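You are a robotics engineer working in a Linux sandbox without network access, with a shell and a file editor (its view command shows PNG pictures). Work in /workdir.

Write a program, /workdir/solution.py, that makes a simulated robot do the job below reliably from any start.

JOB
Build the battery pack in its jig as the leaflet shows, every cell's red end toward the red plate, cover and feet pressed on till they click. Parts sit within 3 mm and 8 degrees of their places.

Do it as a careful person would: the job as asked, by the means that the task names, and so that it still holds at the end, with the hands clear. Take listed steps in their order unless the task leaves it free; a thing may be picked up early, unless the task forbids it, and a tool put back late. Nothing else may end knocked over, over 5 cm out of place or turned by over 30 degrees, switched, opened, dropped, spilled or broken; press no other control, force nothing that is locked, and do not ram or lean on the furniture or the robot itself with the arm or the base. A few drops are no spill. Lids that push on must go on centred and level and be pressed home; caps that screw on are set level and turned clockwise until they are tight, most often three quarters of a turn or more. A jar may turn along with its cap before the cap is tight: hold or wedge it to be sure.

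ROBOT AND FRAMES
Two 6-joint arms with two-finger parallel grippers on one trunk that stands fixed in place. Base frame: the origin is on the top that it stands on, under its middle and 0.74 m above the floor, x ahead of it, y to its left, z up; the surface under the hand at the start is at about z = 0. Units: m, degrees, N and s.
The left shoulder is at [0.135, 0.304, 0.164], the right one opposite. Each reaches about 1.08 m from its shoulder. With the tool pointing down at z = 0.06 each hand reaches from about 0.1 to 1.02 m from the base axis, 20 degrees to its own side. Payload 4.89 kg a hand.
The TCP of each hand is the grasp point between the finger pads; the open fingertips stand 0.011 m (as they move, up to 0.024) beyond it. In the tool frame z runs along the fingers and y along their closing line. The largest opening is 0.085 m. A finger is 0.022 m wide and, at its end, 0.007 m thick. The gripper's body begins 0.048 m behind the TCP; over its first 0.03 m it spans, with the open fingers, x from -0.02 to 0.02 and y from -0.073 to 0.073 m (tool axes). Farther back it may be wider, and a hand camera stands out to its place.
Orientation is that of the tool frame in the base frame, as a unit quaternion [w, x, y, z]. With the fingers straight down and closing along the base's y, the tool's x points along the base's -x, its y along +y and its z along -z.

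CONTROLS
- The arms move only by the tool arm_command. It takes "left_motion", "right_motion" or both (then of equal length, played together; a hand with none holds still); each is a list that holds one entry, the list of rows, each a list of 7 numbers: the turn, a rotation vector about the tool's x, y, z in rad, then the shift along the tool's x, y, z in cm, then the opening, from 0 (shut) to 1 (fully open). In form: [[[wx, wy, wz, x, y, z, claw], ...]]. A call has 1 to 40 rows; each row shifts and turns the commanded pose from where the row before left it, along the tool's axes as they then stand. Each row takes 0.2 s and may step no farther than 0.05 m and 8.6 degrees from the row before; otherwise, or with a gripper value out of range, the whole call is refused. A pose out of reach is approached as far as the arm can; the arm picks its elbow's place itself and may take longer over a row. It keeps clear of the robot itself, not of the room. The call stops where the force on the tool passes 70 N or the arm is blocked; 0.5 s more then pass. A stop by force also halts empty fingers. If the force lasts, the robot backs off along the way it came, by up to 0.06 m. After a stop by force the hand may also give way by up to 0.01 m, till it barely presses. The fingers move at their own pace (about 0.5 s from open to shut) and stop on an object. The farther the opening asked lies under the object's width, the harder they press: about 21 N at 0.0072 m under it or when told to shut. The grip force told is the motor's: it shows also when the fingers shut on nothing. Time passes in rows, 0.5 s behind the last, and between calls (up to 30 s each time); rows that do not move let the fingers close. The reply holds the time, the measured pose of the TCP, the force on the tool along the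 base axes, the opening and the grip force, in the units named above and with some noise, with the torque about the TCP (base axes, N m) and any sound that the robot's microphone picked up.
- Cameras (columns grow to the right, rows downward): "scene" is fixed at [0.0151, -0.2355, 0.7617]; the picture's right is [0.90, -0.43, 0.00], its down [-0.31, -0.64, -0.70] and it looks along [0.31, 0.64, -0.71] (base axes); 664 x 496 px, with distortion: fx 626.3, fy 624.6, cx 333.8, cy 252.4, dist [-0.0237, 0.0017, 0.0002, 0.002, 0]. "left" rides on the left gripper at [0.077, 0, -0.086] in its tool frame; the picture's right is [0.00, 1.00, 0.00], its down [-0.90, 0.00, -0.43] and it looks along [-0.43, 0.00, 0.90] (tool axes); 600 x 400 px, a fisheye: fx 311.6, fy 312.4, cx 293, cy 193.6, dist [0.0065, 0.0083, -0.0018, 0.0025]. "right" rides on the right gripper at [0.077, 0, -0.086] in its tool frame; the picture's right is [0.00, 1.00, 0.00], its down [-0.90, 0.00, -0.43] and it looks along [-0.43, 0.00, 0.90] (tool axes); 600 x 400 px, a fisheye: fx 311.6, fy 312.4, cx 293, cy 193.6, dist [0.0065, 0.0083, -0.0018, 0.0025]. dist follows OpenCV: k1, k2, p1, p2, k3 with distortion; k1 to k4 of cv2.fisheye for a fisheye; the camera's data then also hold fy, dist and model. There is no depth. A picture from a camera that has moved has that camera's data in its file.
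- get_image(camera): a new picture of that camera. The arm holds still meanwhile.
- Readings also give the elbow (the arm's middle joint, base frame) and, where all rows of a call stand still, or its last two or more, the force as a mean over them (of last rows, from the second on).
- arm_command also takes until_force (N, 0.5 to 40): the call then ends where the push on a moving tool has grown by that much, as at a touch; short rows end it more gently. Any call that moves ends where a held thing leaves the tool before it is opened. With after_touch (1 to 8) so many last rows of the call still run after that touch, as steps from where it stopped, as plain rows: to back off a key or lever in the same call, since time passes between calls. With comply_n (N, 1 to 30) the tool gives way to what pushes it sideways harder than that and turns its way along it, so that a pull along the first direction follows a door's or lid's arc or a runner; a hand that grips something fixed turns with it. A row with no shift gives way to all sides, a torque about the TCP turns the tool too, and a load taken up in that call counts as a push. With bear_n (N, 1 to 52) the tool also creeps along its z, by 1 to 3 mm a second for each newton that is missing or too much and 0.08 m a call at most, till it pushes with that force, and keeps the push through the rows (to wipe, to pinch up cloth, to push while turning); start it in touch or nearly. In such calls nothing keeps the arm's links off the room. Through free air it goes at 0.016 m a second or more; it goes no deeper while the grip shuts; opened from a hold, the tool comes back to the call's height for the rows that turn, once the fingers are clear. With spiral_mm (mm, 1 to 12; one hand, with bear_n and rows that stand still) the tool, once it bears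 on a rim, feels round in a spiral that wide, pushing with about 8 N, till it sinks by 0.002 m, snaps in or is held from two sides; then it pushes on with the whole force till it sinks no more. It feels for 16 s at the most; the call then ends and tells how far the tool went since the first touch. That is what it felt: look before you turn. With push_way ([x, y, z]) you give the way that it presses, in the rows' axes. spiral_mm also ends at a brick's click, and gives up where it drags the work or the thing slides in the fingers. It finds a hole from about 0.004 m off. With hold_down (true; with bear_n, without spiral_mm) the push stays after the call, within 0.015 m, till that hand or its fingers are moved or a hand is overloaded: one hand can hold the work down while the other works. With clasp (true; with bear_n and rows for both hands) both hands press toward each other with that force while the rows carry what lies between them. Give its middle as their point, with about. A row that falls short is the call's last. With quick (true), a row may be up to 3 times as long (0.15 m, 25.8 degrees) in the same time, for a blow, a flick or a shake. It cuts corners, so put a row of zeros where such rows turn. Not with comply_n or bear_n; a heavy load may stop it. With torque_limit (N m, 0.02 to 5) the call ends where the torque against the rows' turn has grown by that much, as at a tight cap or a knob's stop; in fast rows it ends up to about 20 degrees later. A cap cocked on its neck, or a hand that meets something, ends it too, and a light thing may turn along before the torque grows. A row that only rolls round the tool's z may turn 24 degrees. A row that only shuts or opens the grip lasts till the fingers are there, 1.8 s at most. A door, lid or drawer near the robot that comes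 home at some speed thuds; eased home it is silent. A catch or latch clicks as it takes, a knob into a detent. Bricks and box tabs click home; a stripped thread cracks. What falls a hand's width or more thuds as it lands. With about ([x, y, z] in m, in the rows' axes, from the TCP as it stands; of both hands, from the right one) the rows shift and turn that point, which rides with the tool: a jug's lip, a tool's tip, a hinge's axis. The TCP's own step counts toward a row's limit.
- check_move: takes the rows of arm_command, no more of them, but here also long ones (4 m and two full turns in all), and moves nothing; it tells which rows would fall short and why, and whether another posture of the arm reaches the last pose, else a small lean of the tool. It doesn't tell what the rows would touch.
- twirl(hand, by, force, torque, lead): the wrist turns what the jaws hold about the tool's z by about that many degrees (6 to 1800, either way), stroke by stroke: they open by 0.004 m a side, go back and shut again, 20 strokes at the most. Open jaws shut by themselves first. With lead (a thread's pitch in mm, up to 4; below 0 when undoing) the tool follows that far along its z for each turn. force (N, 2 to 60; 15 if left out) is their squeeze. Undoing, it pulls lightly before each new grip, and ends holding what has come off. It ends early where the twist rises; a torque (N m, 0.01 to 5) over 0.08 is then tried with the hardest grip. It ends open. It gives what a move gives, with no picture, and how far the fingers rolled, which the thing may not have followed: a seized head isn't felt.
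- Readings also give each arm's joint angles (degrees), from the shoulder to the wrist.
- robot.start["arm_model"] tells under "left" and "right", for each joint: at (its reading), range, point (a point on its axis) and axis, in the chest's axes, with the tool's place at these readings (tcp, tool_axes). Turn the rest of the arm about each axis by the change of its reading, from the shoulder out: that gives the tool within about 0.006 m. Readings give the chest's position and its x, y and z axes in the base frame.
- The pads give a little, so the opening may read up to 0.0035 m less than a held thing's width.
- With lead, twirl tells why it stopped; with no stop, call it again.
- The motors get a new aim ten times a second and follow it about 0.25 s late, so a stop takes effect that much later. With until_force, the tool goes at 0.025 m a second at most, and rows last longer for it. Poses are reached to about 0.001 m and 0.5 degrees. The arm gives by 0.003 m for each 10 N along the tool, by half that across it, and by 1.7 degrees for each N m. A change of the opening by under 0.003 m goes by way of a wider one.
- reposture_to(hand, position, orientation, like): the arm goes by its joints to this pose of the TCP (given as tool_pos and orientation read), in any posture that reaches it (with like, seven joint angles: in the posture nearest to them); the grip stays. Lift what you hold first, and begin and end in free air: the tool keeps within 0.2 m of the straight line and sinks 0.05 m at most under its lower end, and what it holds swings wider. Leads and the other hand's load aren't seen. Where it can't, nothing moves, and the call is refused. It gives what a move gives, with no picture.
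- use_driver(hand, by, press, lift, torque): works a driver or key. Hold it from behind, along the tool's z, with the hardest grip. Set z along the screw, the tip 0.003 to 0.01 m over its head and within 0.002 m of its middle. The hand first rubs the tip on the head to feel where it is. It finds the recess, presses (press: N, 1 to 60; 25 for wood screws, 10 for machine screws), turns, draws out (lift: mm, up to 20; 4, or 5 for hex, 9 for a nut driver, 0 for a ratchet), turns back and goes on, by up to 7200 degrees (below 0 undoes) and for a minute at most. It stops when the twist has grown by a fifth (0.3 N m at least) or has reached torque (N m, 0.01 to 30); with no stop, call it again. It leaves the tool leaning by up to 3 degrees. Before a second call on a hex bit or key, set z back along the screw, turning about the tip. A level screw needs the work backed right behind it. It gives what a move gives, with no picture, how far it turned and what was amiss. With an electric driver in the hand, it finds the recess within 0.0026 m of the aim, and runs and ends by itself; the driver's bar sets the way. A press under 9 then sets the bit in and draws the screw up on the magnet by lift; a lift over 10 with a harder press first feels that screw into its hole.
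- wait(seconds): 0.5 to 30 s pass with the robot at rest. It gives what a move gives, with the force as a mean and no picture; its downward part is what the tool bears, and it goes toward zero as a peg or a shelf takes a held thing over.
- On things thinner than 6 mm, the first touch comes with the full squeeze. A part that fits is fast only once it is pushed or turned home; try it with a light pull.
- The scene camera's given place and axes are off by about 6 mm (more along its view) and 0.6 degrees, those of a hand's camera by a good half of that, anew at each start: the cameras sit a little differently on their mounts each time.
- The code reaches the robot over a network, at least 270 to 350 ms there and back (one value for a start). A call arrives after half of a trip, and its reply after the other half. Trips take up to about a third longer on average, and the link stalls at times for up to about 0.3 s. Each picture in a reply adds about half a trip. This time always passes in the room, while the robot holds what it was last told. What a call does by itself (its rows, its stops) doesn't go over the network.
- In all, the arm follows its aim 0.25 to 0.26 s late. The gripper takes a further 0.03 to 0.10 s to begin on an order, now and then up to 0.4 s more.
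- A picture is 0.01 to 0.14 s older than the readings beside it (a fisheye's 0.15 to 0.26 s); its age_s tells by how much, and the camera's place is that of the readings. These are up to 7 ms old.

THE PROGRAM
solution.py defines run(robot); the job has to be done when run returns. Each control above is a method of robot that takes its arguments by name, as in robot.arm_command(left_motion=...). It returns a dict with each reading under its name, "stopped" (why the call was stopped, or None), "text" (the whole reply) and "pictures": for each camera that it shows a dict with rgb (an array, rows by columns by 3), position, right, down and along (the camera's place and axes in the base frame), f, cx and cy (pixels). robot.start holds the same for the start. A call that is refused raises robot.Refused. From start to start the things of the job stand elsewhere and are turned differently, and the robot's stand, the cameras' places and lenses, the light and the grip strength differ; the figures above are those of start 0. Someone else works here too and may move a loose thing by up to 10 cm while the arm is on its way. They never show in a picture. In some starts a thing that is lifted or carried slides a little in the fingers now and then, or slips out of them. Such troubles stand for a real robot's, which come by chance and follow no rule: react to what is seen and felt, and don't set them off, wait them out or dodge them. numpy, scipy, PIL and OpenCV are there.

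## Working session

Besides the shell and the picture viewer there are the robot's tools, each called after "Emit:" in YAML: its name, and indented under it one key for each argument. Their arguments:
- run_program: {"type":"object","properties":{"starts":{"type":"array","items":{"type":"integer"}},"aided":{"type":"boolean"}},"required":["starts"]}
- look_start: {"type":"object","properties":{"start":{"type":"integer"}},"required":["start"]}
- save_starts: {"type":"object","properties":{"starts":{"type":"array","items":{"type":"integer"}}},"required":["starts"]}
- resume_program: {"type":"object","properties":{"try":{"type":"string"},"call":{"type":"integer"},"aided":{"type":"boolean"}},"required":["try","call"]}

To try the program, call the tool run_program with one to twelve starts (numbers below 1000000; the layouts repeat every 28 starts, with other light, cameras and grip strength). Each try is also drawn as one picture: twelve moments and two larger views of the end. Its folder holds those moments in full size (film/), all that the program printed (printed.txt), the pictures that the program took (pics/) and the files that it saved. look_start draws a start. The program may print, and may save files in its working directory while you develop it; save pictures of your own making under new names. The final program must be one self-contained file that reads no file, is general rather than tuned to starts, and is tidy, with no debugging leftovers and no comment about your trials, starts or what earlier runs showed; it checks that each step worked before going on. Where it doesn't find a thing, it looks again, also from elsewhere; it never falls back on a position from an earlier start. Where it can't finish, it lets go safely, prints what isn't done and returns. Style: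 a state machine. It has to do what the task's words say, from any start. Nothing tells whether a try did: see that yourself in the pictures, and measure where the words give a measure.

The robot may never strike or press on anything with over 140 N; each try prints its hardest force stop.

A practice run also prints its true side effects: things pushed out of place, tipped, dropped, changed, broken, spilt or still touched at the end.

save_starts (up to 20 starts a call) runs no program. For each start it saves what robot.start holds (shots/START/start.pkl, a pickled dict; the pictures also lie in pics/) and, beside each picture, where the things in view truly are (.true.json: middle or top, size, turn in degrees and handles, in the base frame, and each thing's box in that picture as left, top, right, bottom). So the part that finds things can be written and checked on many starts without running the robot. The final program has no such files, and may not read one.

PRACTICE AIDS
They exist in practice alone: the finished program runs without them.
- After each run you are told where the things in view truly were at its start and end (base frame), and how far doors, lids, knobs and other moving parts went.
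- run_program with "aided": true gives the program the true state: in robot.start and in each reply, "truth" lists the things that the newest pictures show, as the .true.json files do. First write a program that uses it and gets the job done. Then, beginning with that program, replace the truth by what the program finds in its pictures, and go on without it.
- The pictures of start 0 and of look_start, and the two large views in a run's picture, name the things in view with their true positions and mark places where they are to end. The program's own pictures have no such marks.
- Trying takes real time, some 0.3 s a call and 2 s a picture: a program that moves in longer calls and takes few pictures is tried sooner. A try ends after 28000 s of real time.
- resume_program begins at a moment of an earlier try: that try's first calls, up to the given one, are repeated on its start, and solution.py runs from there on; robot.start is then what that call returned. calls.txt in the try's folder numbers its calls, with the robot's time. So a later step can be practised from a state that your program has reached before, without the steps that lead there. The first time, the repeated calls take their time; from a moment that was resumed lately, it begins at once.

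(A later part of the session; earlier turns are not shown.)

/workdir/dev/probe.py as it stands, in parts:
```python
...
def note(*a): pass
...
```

Emit:
run_program:
  starts: [285,301,303,307,292,296,299,304]

```text
start 285: the program ran to its end; ended at 857 s after 501 calls; force stops 0; side effects: none; picture: runs/050_start285/film.png
truly, at the start (base frame, m): black contact plate middle [0.346, 0.442, 0.013], turned 20.0 degrees; blue contact plate middle [0.271, 0.414, 0.013], turned 20.0 degrees; yellow contact plate middle [0.383, 0.456, 0.013], turned 20.0 degrees; red contact plate middle [0.308, 0.428, 0.013], turned 20.0 degrees; green protection board middle [0.396, 0.24, 0.016], turned -88.0 degrees; white thermal fuse middle [0.421, 0.47, 0.013], turned -70.0 degrees; teal lithium cell middle [0.333, 0.335, 0.013], turned 2.0 degrees; teal lithium cell middle [0.335, 0.296, 0.013], turned 2.0 degrees; teal lithium cell middle [0.336, 0.257, 0.013], turned -178.0 degrees; teal lithium cell middle [0.338, 0.218, 0.013], turned 2.0 degrees; teal lithium cell middle [0.339, 0.179, 0.013], turned -178.0 degrees; teal lithium cell middle [0.341, 0.14, 0.013], turned 2.0 degrees; pack cover middle [0.468, 0.22, 0.009], turned -92.0 degrees; pack foot middle [0.475, 0.384, 0.006], turned -87.0 degrees; pack foot middle [0.476, 0.446, 0.006], turned -114.0 degrees; slim netbook battery middle [0.467, -0.055, 0.006], turned -90.0 degrees
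truly, at the end (base frame, m): black contact plate middle [0.237, 0.329, 0.018], turned 90.0 degrees; blue contact plate middle [0.237, 0.256, 0.018], turned 90.0 degrees; yellow contact plate middle [0.237, 0.183, 0.018], turned 90.0 degrees; red contact plate middle [0.237, 0.11, 0.018], turned -90.0 degrees; green protection board middle [0.262, 0.254, 0.02], turned -90.0 degrees; white thermal fuse middle [0.262, 0.151, 0.018], turned -90.0 degrees; teal lithium cell middle [0.227, 0.147, 0.018], turned -90.0 degrees; teal lithium cell middle [0.248, 0.147, 0.018], turned -90.0 degrees; teal lithium cell middle [0.248, 0.219, 0.018], turned -90.0 degrees; teal lithium cell middle [0.226, 0.293, 0.018], turned -90.0 degrees; teal lithium cell middle [0.247, 0.292, 0.018], turned -90.0 degrees; teal lithium cell middle [0.226, 0.22, 0.018], turned -90.0 degrees; pack cover middle [0.24, 0.22, 0.025], turned -90.0 degrees; pack foot middle [0.232, 0.318, 0.036], turned -55.0 degrees; pack foot middle [0.233, 0.122, 0.036], turned -162.0 degrees; green main board middle [0.445, -0.3, 0.018], turned -90.0 degrees
The battery pack is built.

start 301: the program ran to its end; ended at 840 s after 494 calls; force stops 0; side effects: none; picture: runs/050_start301/film.png
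truly, at the start (base frame, m): black contact plate middle [0.302, 0.445, 0.013], turned 25.0 degrees; blue contact plate middle [0.229, 0.412, 0.013], turned 25.0 degrees; yellow contact plate middle [0.338, 0.462, 0.013], turned 25.0 degrees; red contact plate middle [0.266, 0.428, 0.013], turned 25.0 degrees; green protection board middle [0.396, 0.212, 0.016], turned -83.0 degrees; white thermal fuse middle [0.375, 0.479, 0.013], turned -65.0 degrees; teal lithium cell middle [0.325, 0.301, 0.013], turned 7.0 degrees; teal lithium cell middle [0.33, 0.263, 0.013], turned 7.0 degrees; teal lithium cell middle [0.335, 0.224, 0.013], turned -173.0 degrees; teal lithium cell middle [0.34, 0.185, 0.013], turned 7.0 degrees; teal lithium cell middle [0.345, 0.147, 0.013], turned -173.0 degrees; teal lithium cell middle [0.35, 0.108, 0.013], turned 7.0 degrees; pack cover middle [0.472, 0.22, 0.009], turned -90.0 degrees; pack foot middle [0.469, 0.4, 0.006], turned -107.0 degrees; pack foot middle [0.45, 0.476, 0.006], turned -85.0 degrees; contact rack middle [0.302, 0.445, 0.005], turned -65.0 degrees
truly, at the end (base frame, m): black contact plate middle [0.237, 0.33, 0.018], turned 90.0 degrees; blue contact plate middle [0.237, 0.257, 0.018], turned 90.0 degrees; red contact plate middle [0.237, 0.111, 0.018], turned -90.0 degrees; green protection board middle [0.261, 0.255, 0.02], turned -90.0 degrees; teal lithium cell middle [0.247, 0.148, 0.018], turned -90.0 degrees; teal lithium cell middle [0.226, 0.293, 0.018], turned -90.0 degrees; teal lithium cell middle [0.248, 0.22, 0.018], turned -90.0 degrees; teal lithium cell middle [0.226, 0.221, 0.018], turned -90.0 degrees; teal lithium cell middle [0.248, 0.293, 0.018], turned -90.0 degrees; teal lithium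 cell middle [0.226, 0.148, 0.018], turned -90.0 degrees; pack cover middle [0.24, 0.22, 0.025], turned -90.0 degrees; pack foot middle [0.232, 0.318, 0.036], turned -77.0 degrees; pack foot middle [0.232, 0.122, 0.036], turned -165.0 degrees; green main board middle [0.445, -0.3, 0.018], turned -90.0 degrees; netbook leaflet middle [0.614, -0.28, 0.133], turned -90.0 degrees; board rest middle [0.445, -0.3, 0.006], turned -90.0 degrees
The battery pack is built.

start 303: the program ran to its end; ended at 800 s after 500 calls; force stops 0; side effects: none; picture: runs/050_start303/film.png
truly, at the start (base frame, m): black contact plate middle [0.344, 0.432, 0.013], turned 9.0 degrees; blue contact plate middle [0.265, 0.419, 0.013], turned 9.0 degrees; yellow contact plate middle [0.384, 0.438, 0.013], turned 9.0 degrees; red contact plate middle [0.305, 0.425, 0.013], turned 9.0 degrees; green protection board middle [0.392, 0.22, 0.016], turned -86.0 degrees; white thermal fuse middle [0.423, 0.444, 0.013], turned -81.0 degrees; teal lithium cell middle [0.326, 0.313, 0.013], turned 4.0 degrees; teal lithium cell middle [0.329, 0.274, 0.013], turned 4.0 degrees; teal lithium cell middle [0.332, 0.235, 0.013], turned -176.0 degrees; teal lithium cell middle [0.335, 0.196, 0.013], turned 4.0 degrees; teal lithium cell middle [0.338, 0.157, 0.013], turned -176.0 degrees; teal lithium cell middle [0.34, 0.118, 0.013], turned 4.0 degrees; pack cover middle [0.474, 0.239, 0.009], turned -93.0 degrees; pack foot middle [0.353, 0.525, 0.006], turned -102.0 degrees; pack foot middle [0.474, 0.488, 0.006], turned -111.0 degrees; slim netbook battery middle [0.467, -0.055, 0.006], turned -90.0 degrees
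truly, at the end (base frame, m): black contact plate middle [0.237, 0.33, 0.018], turned 90.0 degrees; blue contact plate middle [0.237, 0.257, 0.018], turned 90.0 degrees; red contact plate middle [0.237, 0.111, 0.018], turned -90.0 degrees; green protection board middle [0.262, 0.256, 0.02], turned -90.0 degrees; teal lithium cell middle [0.226, 0.147, 0.018], turned -90.0 degrees; teal lithium cell middle [0.248, 0.148, 0.018], turned -90.0 degrees; teal lithium cell middle [0.247, 0.221, 0.018], turned -90.0 degrees; teal lithium cell middle [0.226, 0.293, 0.018], turned -90.0 degrees; teal lithium cell middle [0.248, 0.294, 0.018], turned -90.0 degrees; teal lithium cell middle [0.227, 0.221, 0.018], turned -90.0 degrees; pack cover middle [0.24, 0.22, 0.025], turned -90.0 degrees; pack foot middle [0.232, 0.122, 0.036], turned -47.0 degrees; pack foot middle [0.232, 0.318, 0.036], turned -120.0 degrees; green main board middle [0.445, -0.3, 0.018], turned -90.0 degrees; netbook leaflet middle [0.614, -0.28, 0.133], turned -90.0 degrees; board rest middle [0.445, -0.3, 0.006], turned -90.0 degrees
The battery pack is built.

start 307: the program ran to its end; ended at 817 s after 505 calls; force stops 0; side effects: none; picture: runs/050_start307/film.png
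truly, at the start (base frame, m): black contact plate middle [0.308, 0.433, 0.013], turned 6.0 degrees; blue contact plate middle [0.229, 0.425, 0.013], turned 6.0 degrees; yellow contact plate middle [0.348, 0.437, 0.013], turned 6.0 degrees; red contact plate middle [0.269, 0.429, 0.013], turned 6.0 degrees; green protection board middle [0.401, 0.253, 0.016], turned -86.0 degrees; white thermal fuse middle [0.388, 0.441, 0.013], turned -84.0 degrees; teal lithium cell middle [0.336, 0.347, 0.013], turned 4.0 degrees; teal lithium cell middle [0.338, 0.308, 0.013], turned 4.0 degrees; teal lithium cell middle [0.341, 0.269, 0.013], turned -176.0 degrees; teal lithium cell middle [0.343, 0.23, 0.013], turned 4.0 degrees; teal lithium cell middle [0.346, 0.191, 0.013], turned -176.0 degrees; teal lithium cell middle [0.348, 0.152, 0.013], turned 4.0 degrees; pack cover middle [0.464, 0.228, 0.009], turned -90.0 degrees; pack foot middle [0.454, 0.492, 0.006], turned -110.0 degrees; pack foot middle [0.444, 0.447, 0.006], turned -77.0 degrees; slim netbook battery middle [0.467, -0.055, 0.006], turned -90.0 degrees
truly, at the end (base frame, m): black contact plate middle [0.237, 0.33, 0.018], turned 90.0 degrees; blue contact plate middle [0.236, 0.257, 0.018], turned -90.0 degrees; yellow contact plate middle [0.236, 0.184, 0.018], turned 90.0 degrees; red contact plate middle [0.236, 0.111, 0.018], turned -90.0 degrees; green protection board middle [0.261, 0.255, 0.02], turned -90.0 degrees; teal lithium cell middle [0.226, 0.148, 0.018], turned -90.0 degrees; teal lithium cell middle [0.247, 0.148, 0.018], turned -90.0 degrees; teal lithium cell middle [0.247, 0.221, 0.018], turned -90.0 degrees; teal lithium cell middle [0.225, 0.294, 0.018], turned -90.0 degrees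; teal lithium cell middle [0.248, 0.293, 0.018], turned -90.0 degrees; teal lithium cell middle [0.225, 0.22, 0.018], turned -90.0 degrees; pack cover middle [0.24, 0.22, 0.025], turned -90.0 degrees; pack foot middle [0.232, 0.122, 0.036], turned -37.0 degrees; pack foot middle [0.232, 0.318, 0.036], turned -49.0 degrees; green main board middle [0.445, -0.3, 0.018], turned -90.0 degrees; netbook leaflet middle [0.614, -0.28, 0.133], turned -90.0 degrees
The battery pack is built.

start 292: the program ran to its end; ended at 979 s after 556 calls; force stops 0; side effects: none; picture: runs/050_start292/film.png
truly, at the start (base frame, m): black contact plate middle [0.276, 0.658, 0.013], turned -16.0 degrees; blue contact plate middle [0.199, 0.679, 0.013], turned -16.0 degrees; yellow contact plate middle [0.314, 0.647, 0.013], turned -16.0 degrees; red contact plate middle [0.237, 0.668, 0.013], turned -16.0 degrees; green protection board middle [0.4, 0.396, 0.016], turned -82.0 degrees; white thermal fuse middle [0.353, 0.636, 0.013], turned -106.0 degrees; teal lithium cell middle [0.329, 0.485, 0.013], turned 8.0 degrees; teal lithium cell middle [0.334, 0.446, 0.013], turned 8.0 degrees; teal lithium cell middle [0.339, 0.408, 0.013], turned -172.0 degrees; teal lithium cell middle [0.345, 0.369, 0.013], turned 8.0 degrees; teal lithium cell middle [0.35, 0.33, 0.013], turned -172.0 degrees; teal lithium cell middle [0.355, 0.292, 0.013], turned 8.0 degrees; pack cover middle [0.472, 0.42, 0.009], turned -90.0 degrees; pack foot middle [0.437, 0.625, 0.006], turned -56.0 degrees; pack foot middle [0.489, 0.674, 0.006], turned -113.0 degrees; netbook leaflet middle [0.614, -0.08, 0.133], turned -90.0 degrees
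truly, at the end (base frame, m): green protection board middle [0.262, 0.455, 0.02], turned -90.0 degrees; pack cover middle [0.24, 0.42, 0.025], turned -90.0 degrees; pack foot middle [0.232, 0.518, 0.036], turned -23.0 degrees; pack foot middle [0.232, 0.322, 0.036], turned -5.0 degrees; grey netbook speaker middle [0.458, -0.305, 0.005], turned -95.0 degrees; purple usb board middle [0.336, -0.406, 0.015], turned -90.0 degrees; grey netbook speaker middle [0.458, -0.385, 0.005], turned -85.0 degrees; card rest middle [0.282, -0.348, 0.006], turned -90.0 degrees; green main board middle [0.445, -0.1, 0.018], turned -90.0 degrees; board rest middle [0.445, -0.1, 0.006], turned -90.0 degrees; blue netbook chassis middle [0.288, -0.1, 0.014], turned -90.0 degrees; netbook leaflet middle [0.614, -0.08, 0.133], turned -90.0 degrees
CARRY: the left arm was stopped: stopped in row 10 (left hand): the held thing left the tool; the commanded pose is now the measured one
The battery pack is built.

start 296: the program ran to its end; ended at 1035 s after 593 calls; force stops 0; side effects: none; picture: runs/050_start296/film.png
truly, at the start (base frame, m): black contact plate middle [0.28, 0.64, 0.013], turned -30.0 degrees; blue contact plate middle [0.211, 0.68, 0.013], turned -30.0 degrees; yellow contact plate middle [0.315, 0.62, 0.013], turned -30.0 degrees; red contact plate middle [0.246, 0.66, 0.013], turned -30.0 degrees; green protection board middle [0.406, 0.372, 0.016], turned -86.0 degrees; white thermal fuse middle [0.35, 0.6, 0.013], turned -120.0 degrees; teal lithium cell middle [0.341, 0.465, 0.013], turned 4.0 degrees; teal lithium cell middle [0.343, 0.426, 0.013], turned 4.0 degrees; teal lithium cell middle [0.346, 0.387, 0.013], turned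 -176.0 degrees; teal lithium cell middle [0.349, 0.348, 0.013], turned 4.0 degrees; teal lithium cell middle [0.352, 0.309, 0.013], turned -176.0 degrees; teal lithium cell middle [0.355, 0.27, 0.013], turned 4.0 degrees; pack cover middle [0.48, 0.414, 0.009], turned -89.0 degrees; pack foot middle [0.412, 0.661, 0.006], turned -72.0 degrees; pack foot middle [0.426, 0.715, 0.006], turned -64.0 degrees; blower fan middle [0.378, 0.102, 0.005], turned -86.0 degrees
truly, at the end (base frame, m): green protection board middle [0.262, 0.455, 0.02], turned -90.0 degrees; pack cover middle [0.24, 0.42, 0.025], turned -90.0 degrees; pack foot middle [0.232, 0.518, 0.036], turned -39.0 degrees; pack foot middle [0.233, 0.322, 0.036], turned -32.0 degrees; grey netbook speaker middle [0.458, -0.305, 0.005], turned -95.0 degrees; purple usb board middle [0.336, -0.406, 0.015], turned -90.0 degrees; grey netbook speaker middle [0.458, -0.385, 0.005], turned -85.0 degrees; card rest middle [0.282, -0.348, 0.006], turned -90.0 degrees; green main board middle [0.445, -0.1, 0.018], turned -90.0 degrees; board rest middle [0.445, -0.1, 0.006], turned -90.0 degrees; blue netbook chassis middle [0.288, -0.1, 0.014], turned -90.0 degrees; netbook leaflet middle [0.614, -0.08, 0.133], turned -90.0 degrees
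APPROACH: the cover is not where it was seen
PLAN: no grip takes the cover to its seat
PLAN: no grip takes the cover to its seat
PLAN: no grip takes the cover to its seat
The battery pack is built.

start 299: the program ran to its end; ended at 912 s after 557 calls; force stops 0; side effects: none; picture: runs/050_start299/film.png
truly, at the start (base frame, m): black contact plate middle [0.244, 0.434, 0.013], turned -2.0 degrees; blue contact plate middle [0.164, 0.437, 0.013], turned -2.0 degrees; yellow contact plate middle [0.284, 0.432, 0.013], turned -2.0 degrees; red contact plate middle [0.204, 0.435, 0.013], turned -2.0 degrees; green protection board middle [0.396, 0.242, 0.016], turned -96.0 degrees; white thermal fuse middle [0.324, 0.431, 0.013], turned -92.0 degrees; teal lithium cell middle [0.348, 0.345, 0.013], turned -6.0 degrees; teal lithium cell middle [0.344, 0.306, 0.013], turned -6.0 degrees; teal lithium cell middle [0.34, 0.268, 0.013], turned 174.0 degrees; teal lithium cell middle [0.335, 0.229, 0.013], turned -6.0 degrees; teal lithium cell middle [0.331, 0.19, 0.013], turned 174.0 degrees; teal lithium cell middle [0.327, 0.151, 0.013], turned -6.0 degrees; pack cover middle [0.472, 0.22, 0.009], turned -90.0 degrees; pack foot middle [0.444, 0.502, 0.006], turned -122.0 degrees; pack foot middle [0.371, 0.524, 0.006], turned -54.0 degrees; contact rack middle [0.244, 0.434, 0.005], turned -92.0 degrees
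truly, at the end (base frame, m): black contact plate middle [0.237, 0.33, 0.018], turned -90.0 degrees; blue contact plate middle [0.236, 0.257, 0.018], turned -90.0 degrees; yellow contact plate middle [0.237, 0.184, 0.018], turned -90.0 degrees; red contact plate middle [0.236, 0.111, 0.018], turned -90.0 degrees; green protection board middle [0.262, 0.255, 0.02], turned -90.0 degrees; white thermal fuse middle [0.262, 0.153, 0.018], turned -90.0 degrees; teal lithium cell middle [0.227, 0.148, 0.018], turned -90.0 degrees; teal lithium cell middle [0.248, 0.221, 0.018], turned -90.0 degrees; teal lithium cell middle [0.226, 0.293, 0.018], turned -90.0 degrees; teal lithium cell middle [0.248, 0.147, 0.018], turned -90.0 degrees; teal lithium cell middle [0.247, 0.293, 0.018], turned -90.0 degrees; teal lithium cell middle [0.227, 0.22, 0.018], turned -90.0 degrees; pack cover middle [0.24, 0.22, 0.025], turned -90.0 degrees; pack foot middle [0.232, 0.318, 0.036], turned -91.0 degrees; pack foot middle [0.232, 0.122, 0.036], turned 21.0 degrees; green main board middle [0.445, -0.3, 0.018], turned -90.0 degrees
The battery pack is built.

start 304: the program ran to its end; ended at 809 s after 491 calls; force stops 0; side effects: none; picture: runs/050_start304/film.png
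truly, at the start (base frame, m): black contact plate middle [0.259, 0.455, 0.013], turned 20.0 degrees; blue contact plate middle [0.184, 0.427, 0.013], turned 20.0 degrees; yellow contact plate middle [0.296, 0.469, 0.013], turned 20.0 degrees; red contact plate middle [0.221, 0.441, 0.013], turned 20.0 degrees; green protection board middle [0.386, 0.173, 0.016], turned -89.0 degrees; white thermal fuse middle [0.334, 0.483, 0.013], turned -70.0 degrees; teal lithium cell middle [0.325, 0.269, 0.013], turned 1.0 degrees; teal lithium cell middle [0.326, 0.23, 0.013], turned 1.0 degrees; teal lithium cell middle [0.327, 0.191, 0.013], turned -179.0 degrees; teal lithium cell middle [0.328, 0.152, 0.013], turned 1.0 degrees; teal lithium cell middle [0.329, 0.113, 0.013], turned -179.0 degrees; teal lithium cell middle [0.33, 0.074, 0.013], turned 1.0 degrees; pack cover middle [0.459, 0.173, 0.009], turned -89.0 degrees; pack foot middle [0.398, 0.446, 0.006], turned -105.0 degrees; pack foot middle [0.388, 0.382, 0.006], turned -100.0 degrees; contact rack middle [0.259, 0.455, 0.005], turned -70.0 degrees
truly, at the end (base frame, m): black contact plate middle [0.237, 0.329, 0.018], turned 90.0 degrees; blue contact plate middle [0.237, 0.257, 0.018], turned 90.0 degrees; yellow contact plate middle [0.237, 0.184, 0.018], turned 90.0 degrees; red contact plate middle [0.237, 0.111, 0.018], turned -90.0 degrees; green protection board middle [0.262, 0.255, 0.02], turned -90.0 degrees; white thermal fuse middle [0.262, 0.152, 0.018], turned -90.0 degrees; teal lithium cell middle [0.247, 0.148, 0.018], turned -90.0 degrees; teal lithium cell middle [0.226, 0.293, 0.018], turned -89.0 degrees; teal lithium cell middle [0.226, 0.221, 0.018], turned -90.0 degrees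; teal lithium cell middle [0.248, 0.293, 0.018], turned -90.0 degrees; teal lithium cell middle [0.226, 0.148, 0.018], turned -90.0 degrees; pack cover middle [0.24, 0.22, 0.025], turned -90.0 degrees; pack foot middle [0.232, 0.122, 0.036], turned -33.0 degrees; pack foot middle [0.232, 0.318, 0.036], turned -103.0 degrees; green main board middle [0.445, -0.3, 0.018], turned -90.0 degrees; netbook leaflet middle [0.614, -0.28, 0.133], turned -90.0 degrees
The battery pack is built.
```

```bash
cd /workdir/dev; timeout 200 python3 r6.py 050 292 296 && cp ../view/a.png ../view/v1.png; timeout 200 python3 r6.py 050 301 303 307 304 && cp ../view/a.png ../view/v2.png; ls -la ../view/v049.png ../view/v1.png ../view/v2.png
```

```text
-rw-r--r-- 1 agent agent 1151000 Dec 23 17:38 ../view/v049.png
-rw-r--r-- 1 agent agent  978484 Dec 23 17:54 ../view/v1.png
-rw-r--r-- 1 agent agent 1940750 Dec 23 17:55 ../view/v2.png
```

View /workdir/view/v049.png

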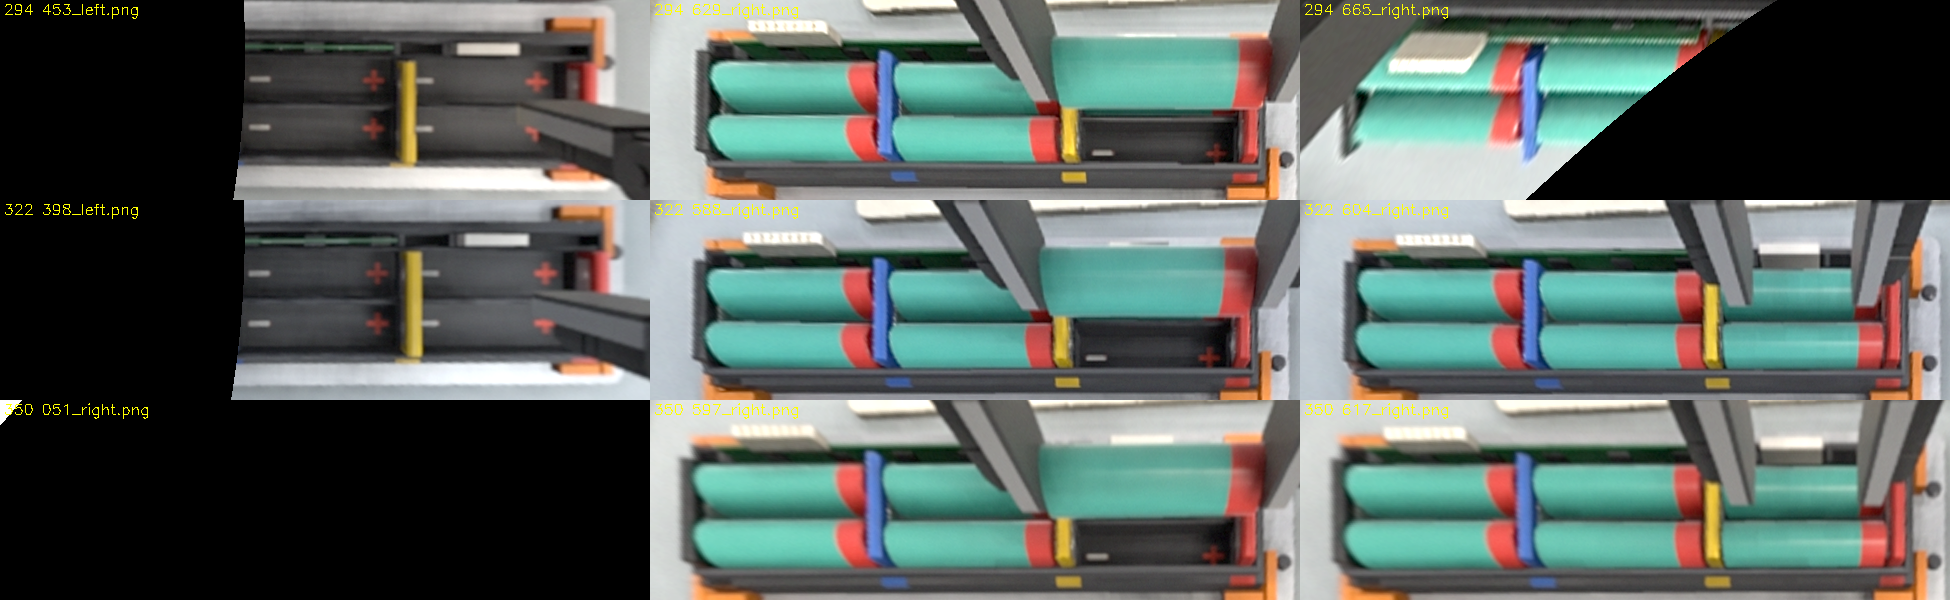

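View /workdir/view/v1.png

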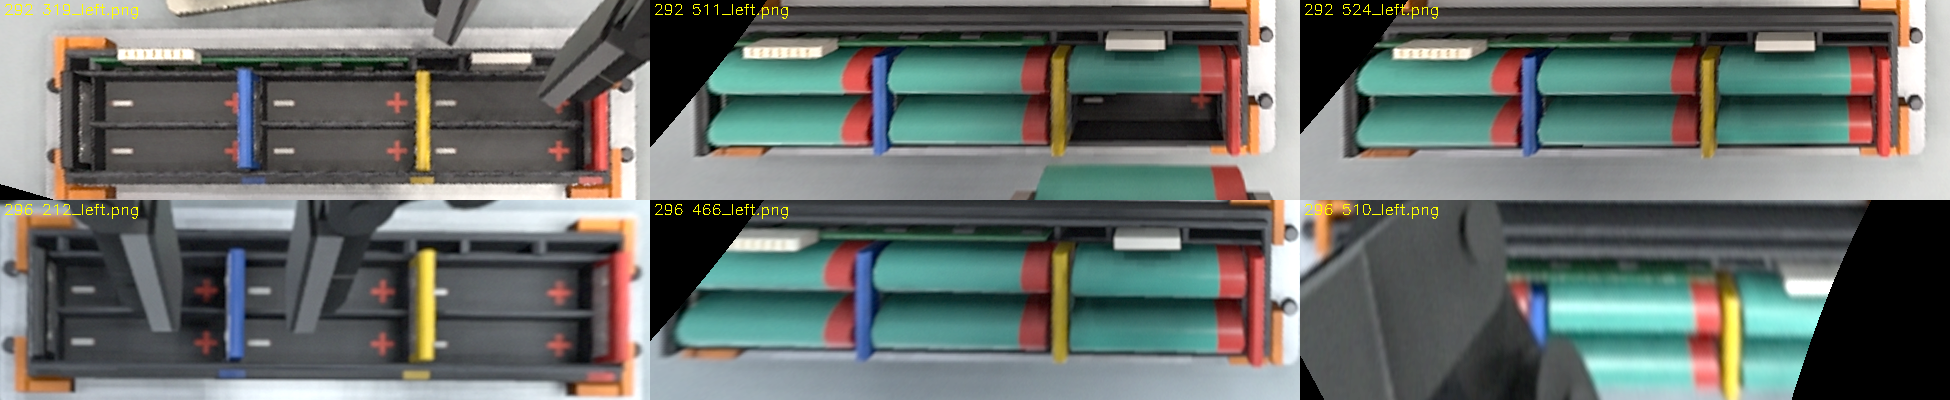

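View /workdir/view/v2.png

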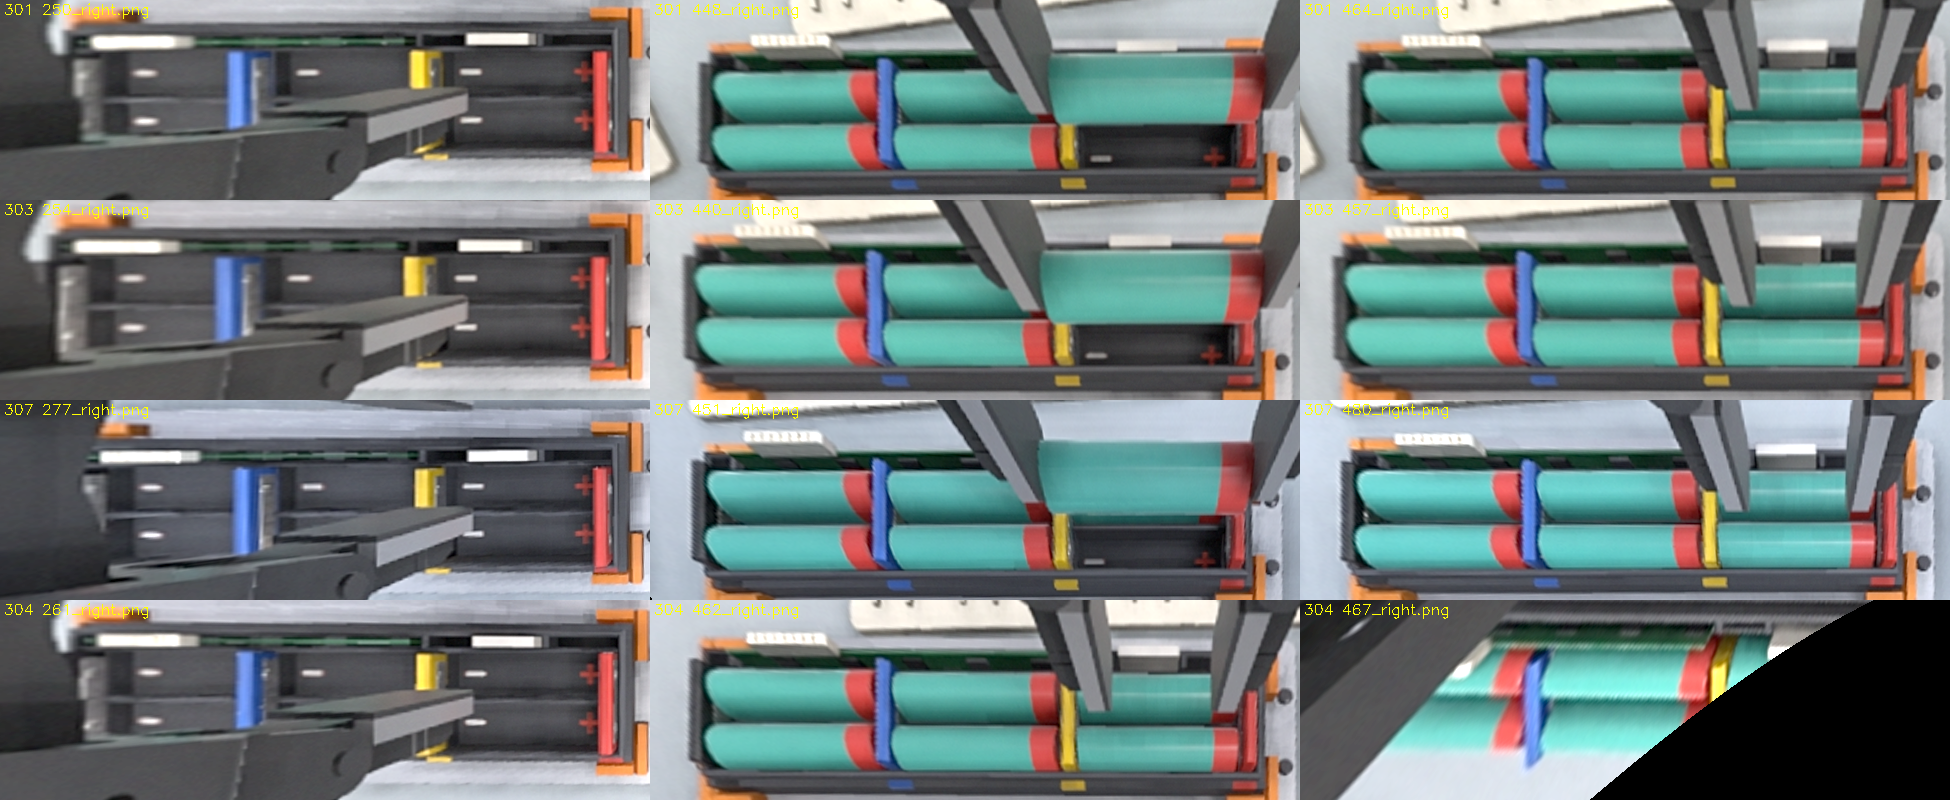

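View /workdir/runs/050_start296/film.png

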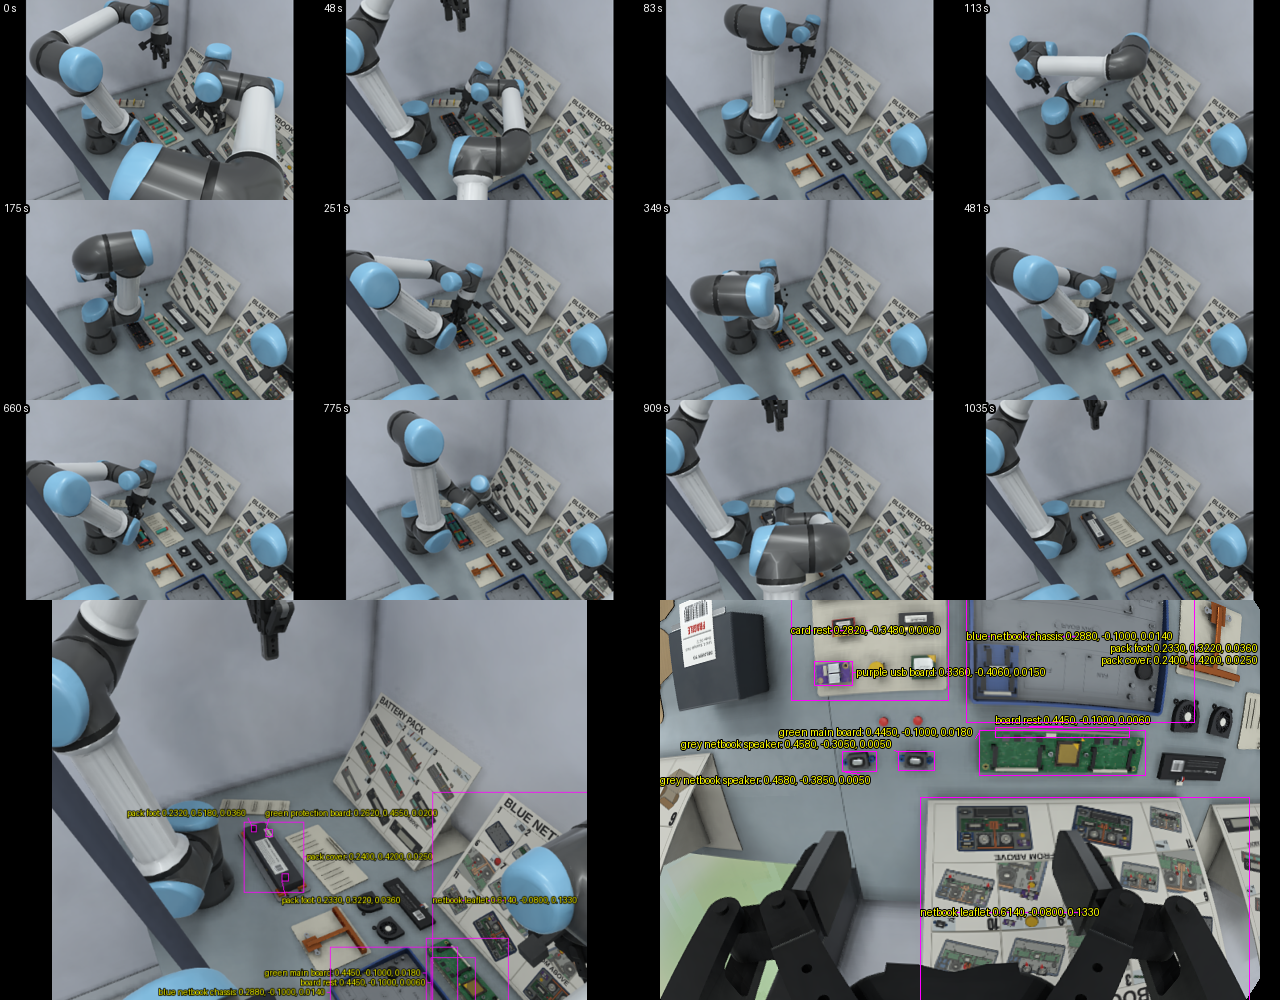

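```bash
cd /workdir; md5sum solution.py dev/final_v7.py runs/050_start304/solution.py runs/049_start294/solution.py; grep -c "note(\|true_near\|truth\|pickle\|imread" solution.py; awk 'length>130' solution.py | wc -l
```

```text
986e83ef6c702d1ebd3033aeee68b310  solution.py
986e83ef6c702d1ebd3033aeee68b310  dev/final_v7.py
986e83ef6c702d1ebd3033aeee68b310  runs/050_start304/solution.py
986e83ef6c702d1ebd3033aeee68b310  runs/049_start294/solution.py
0
0
```

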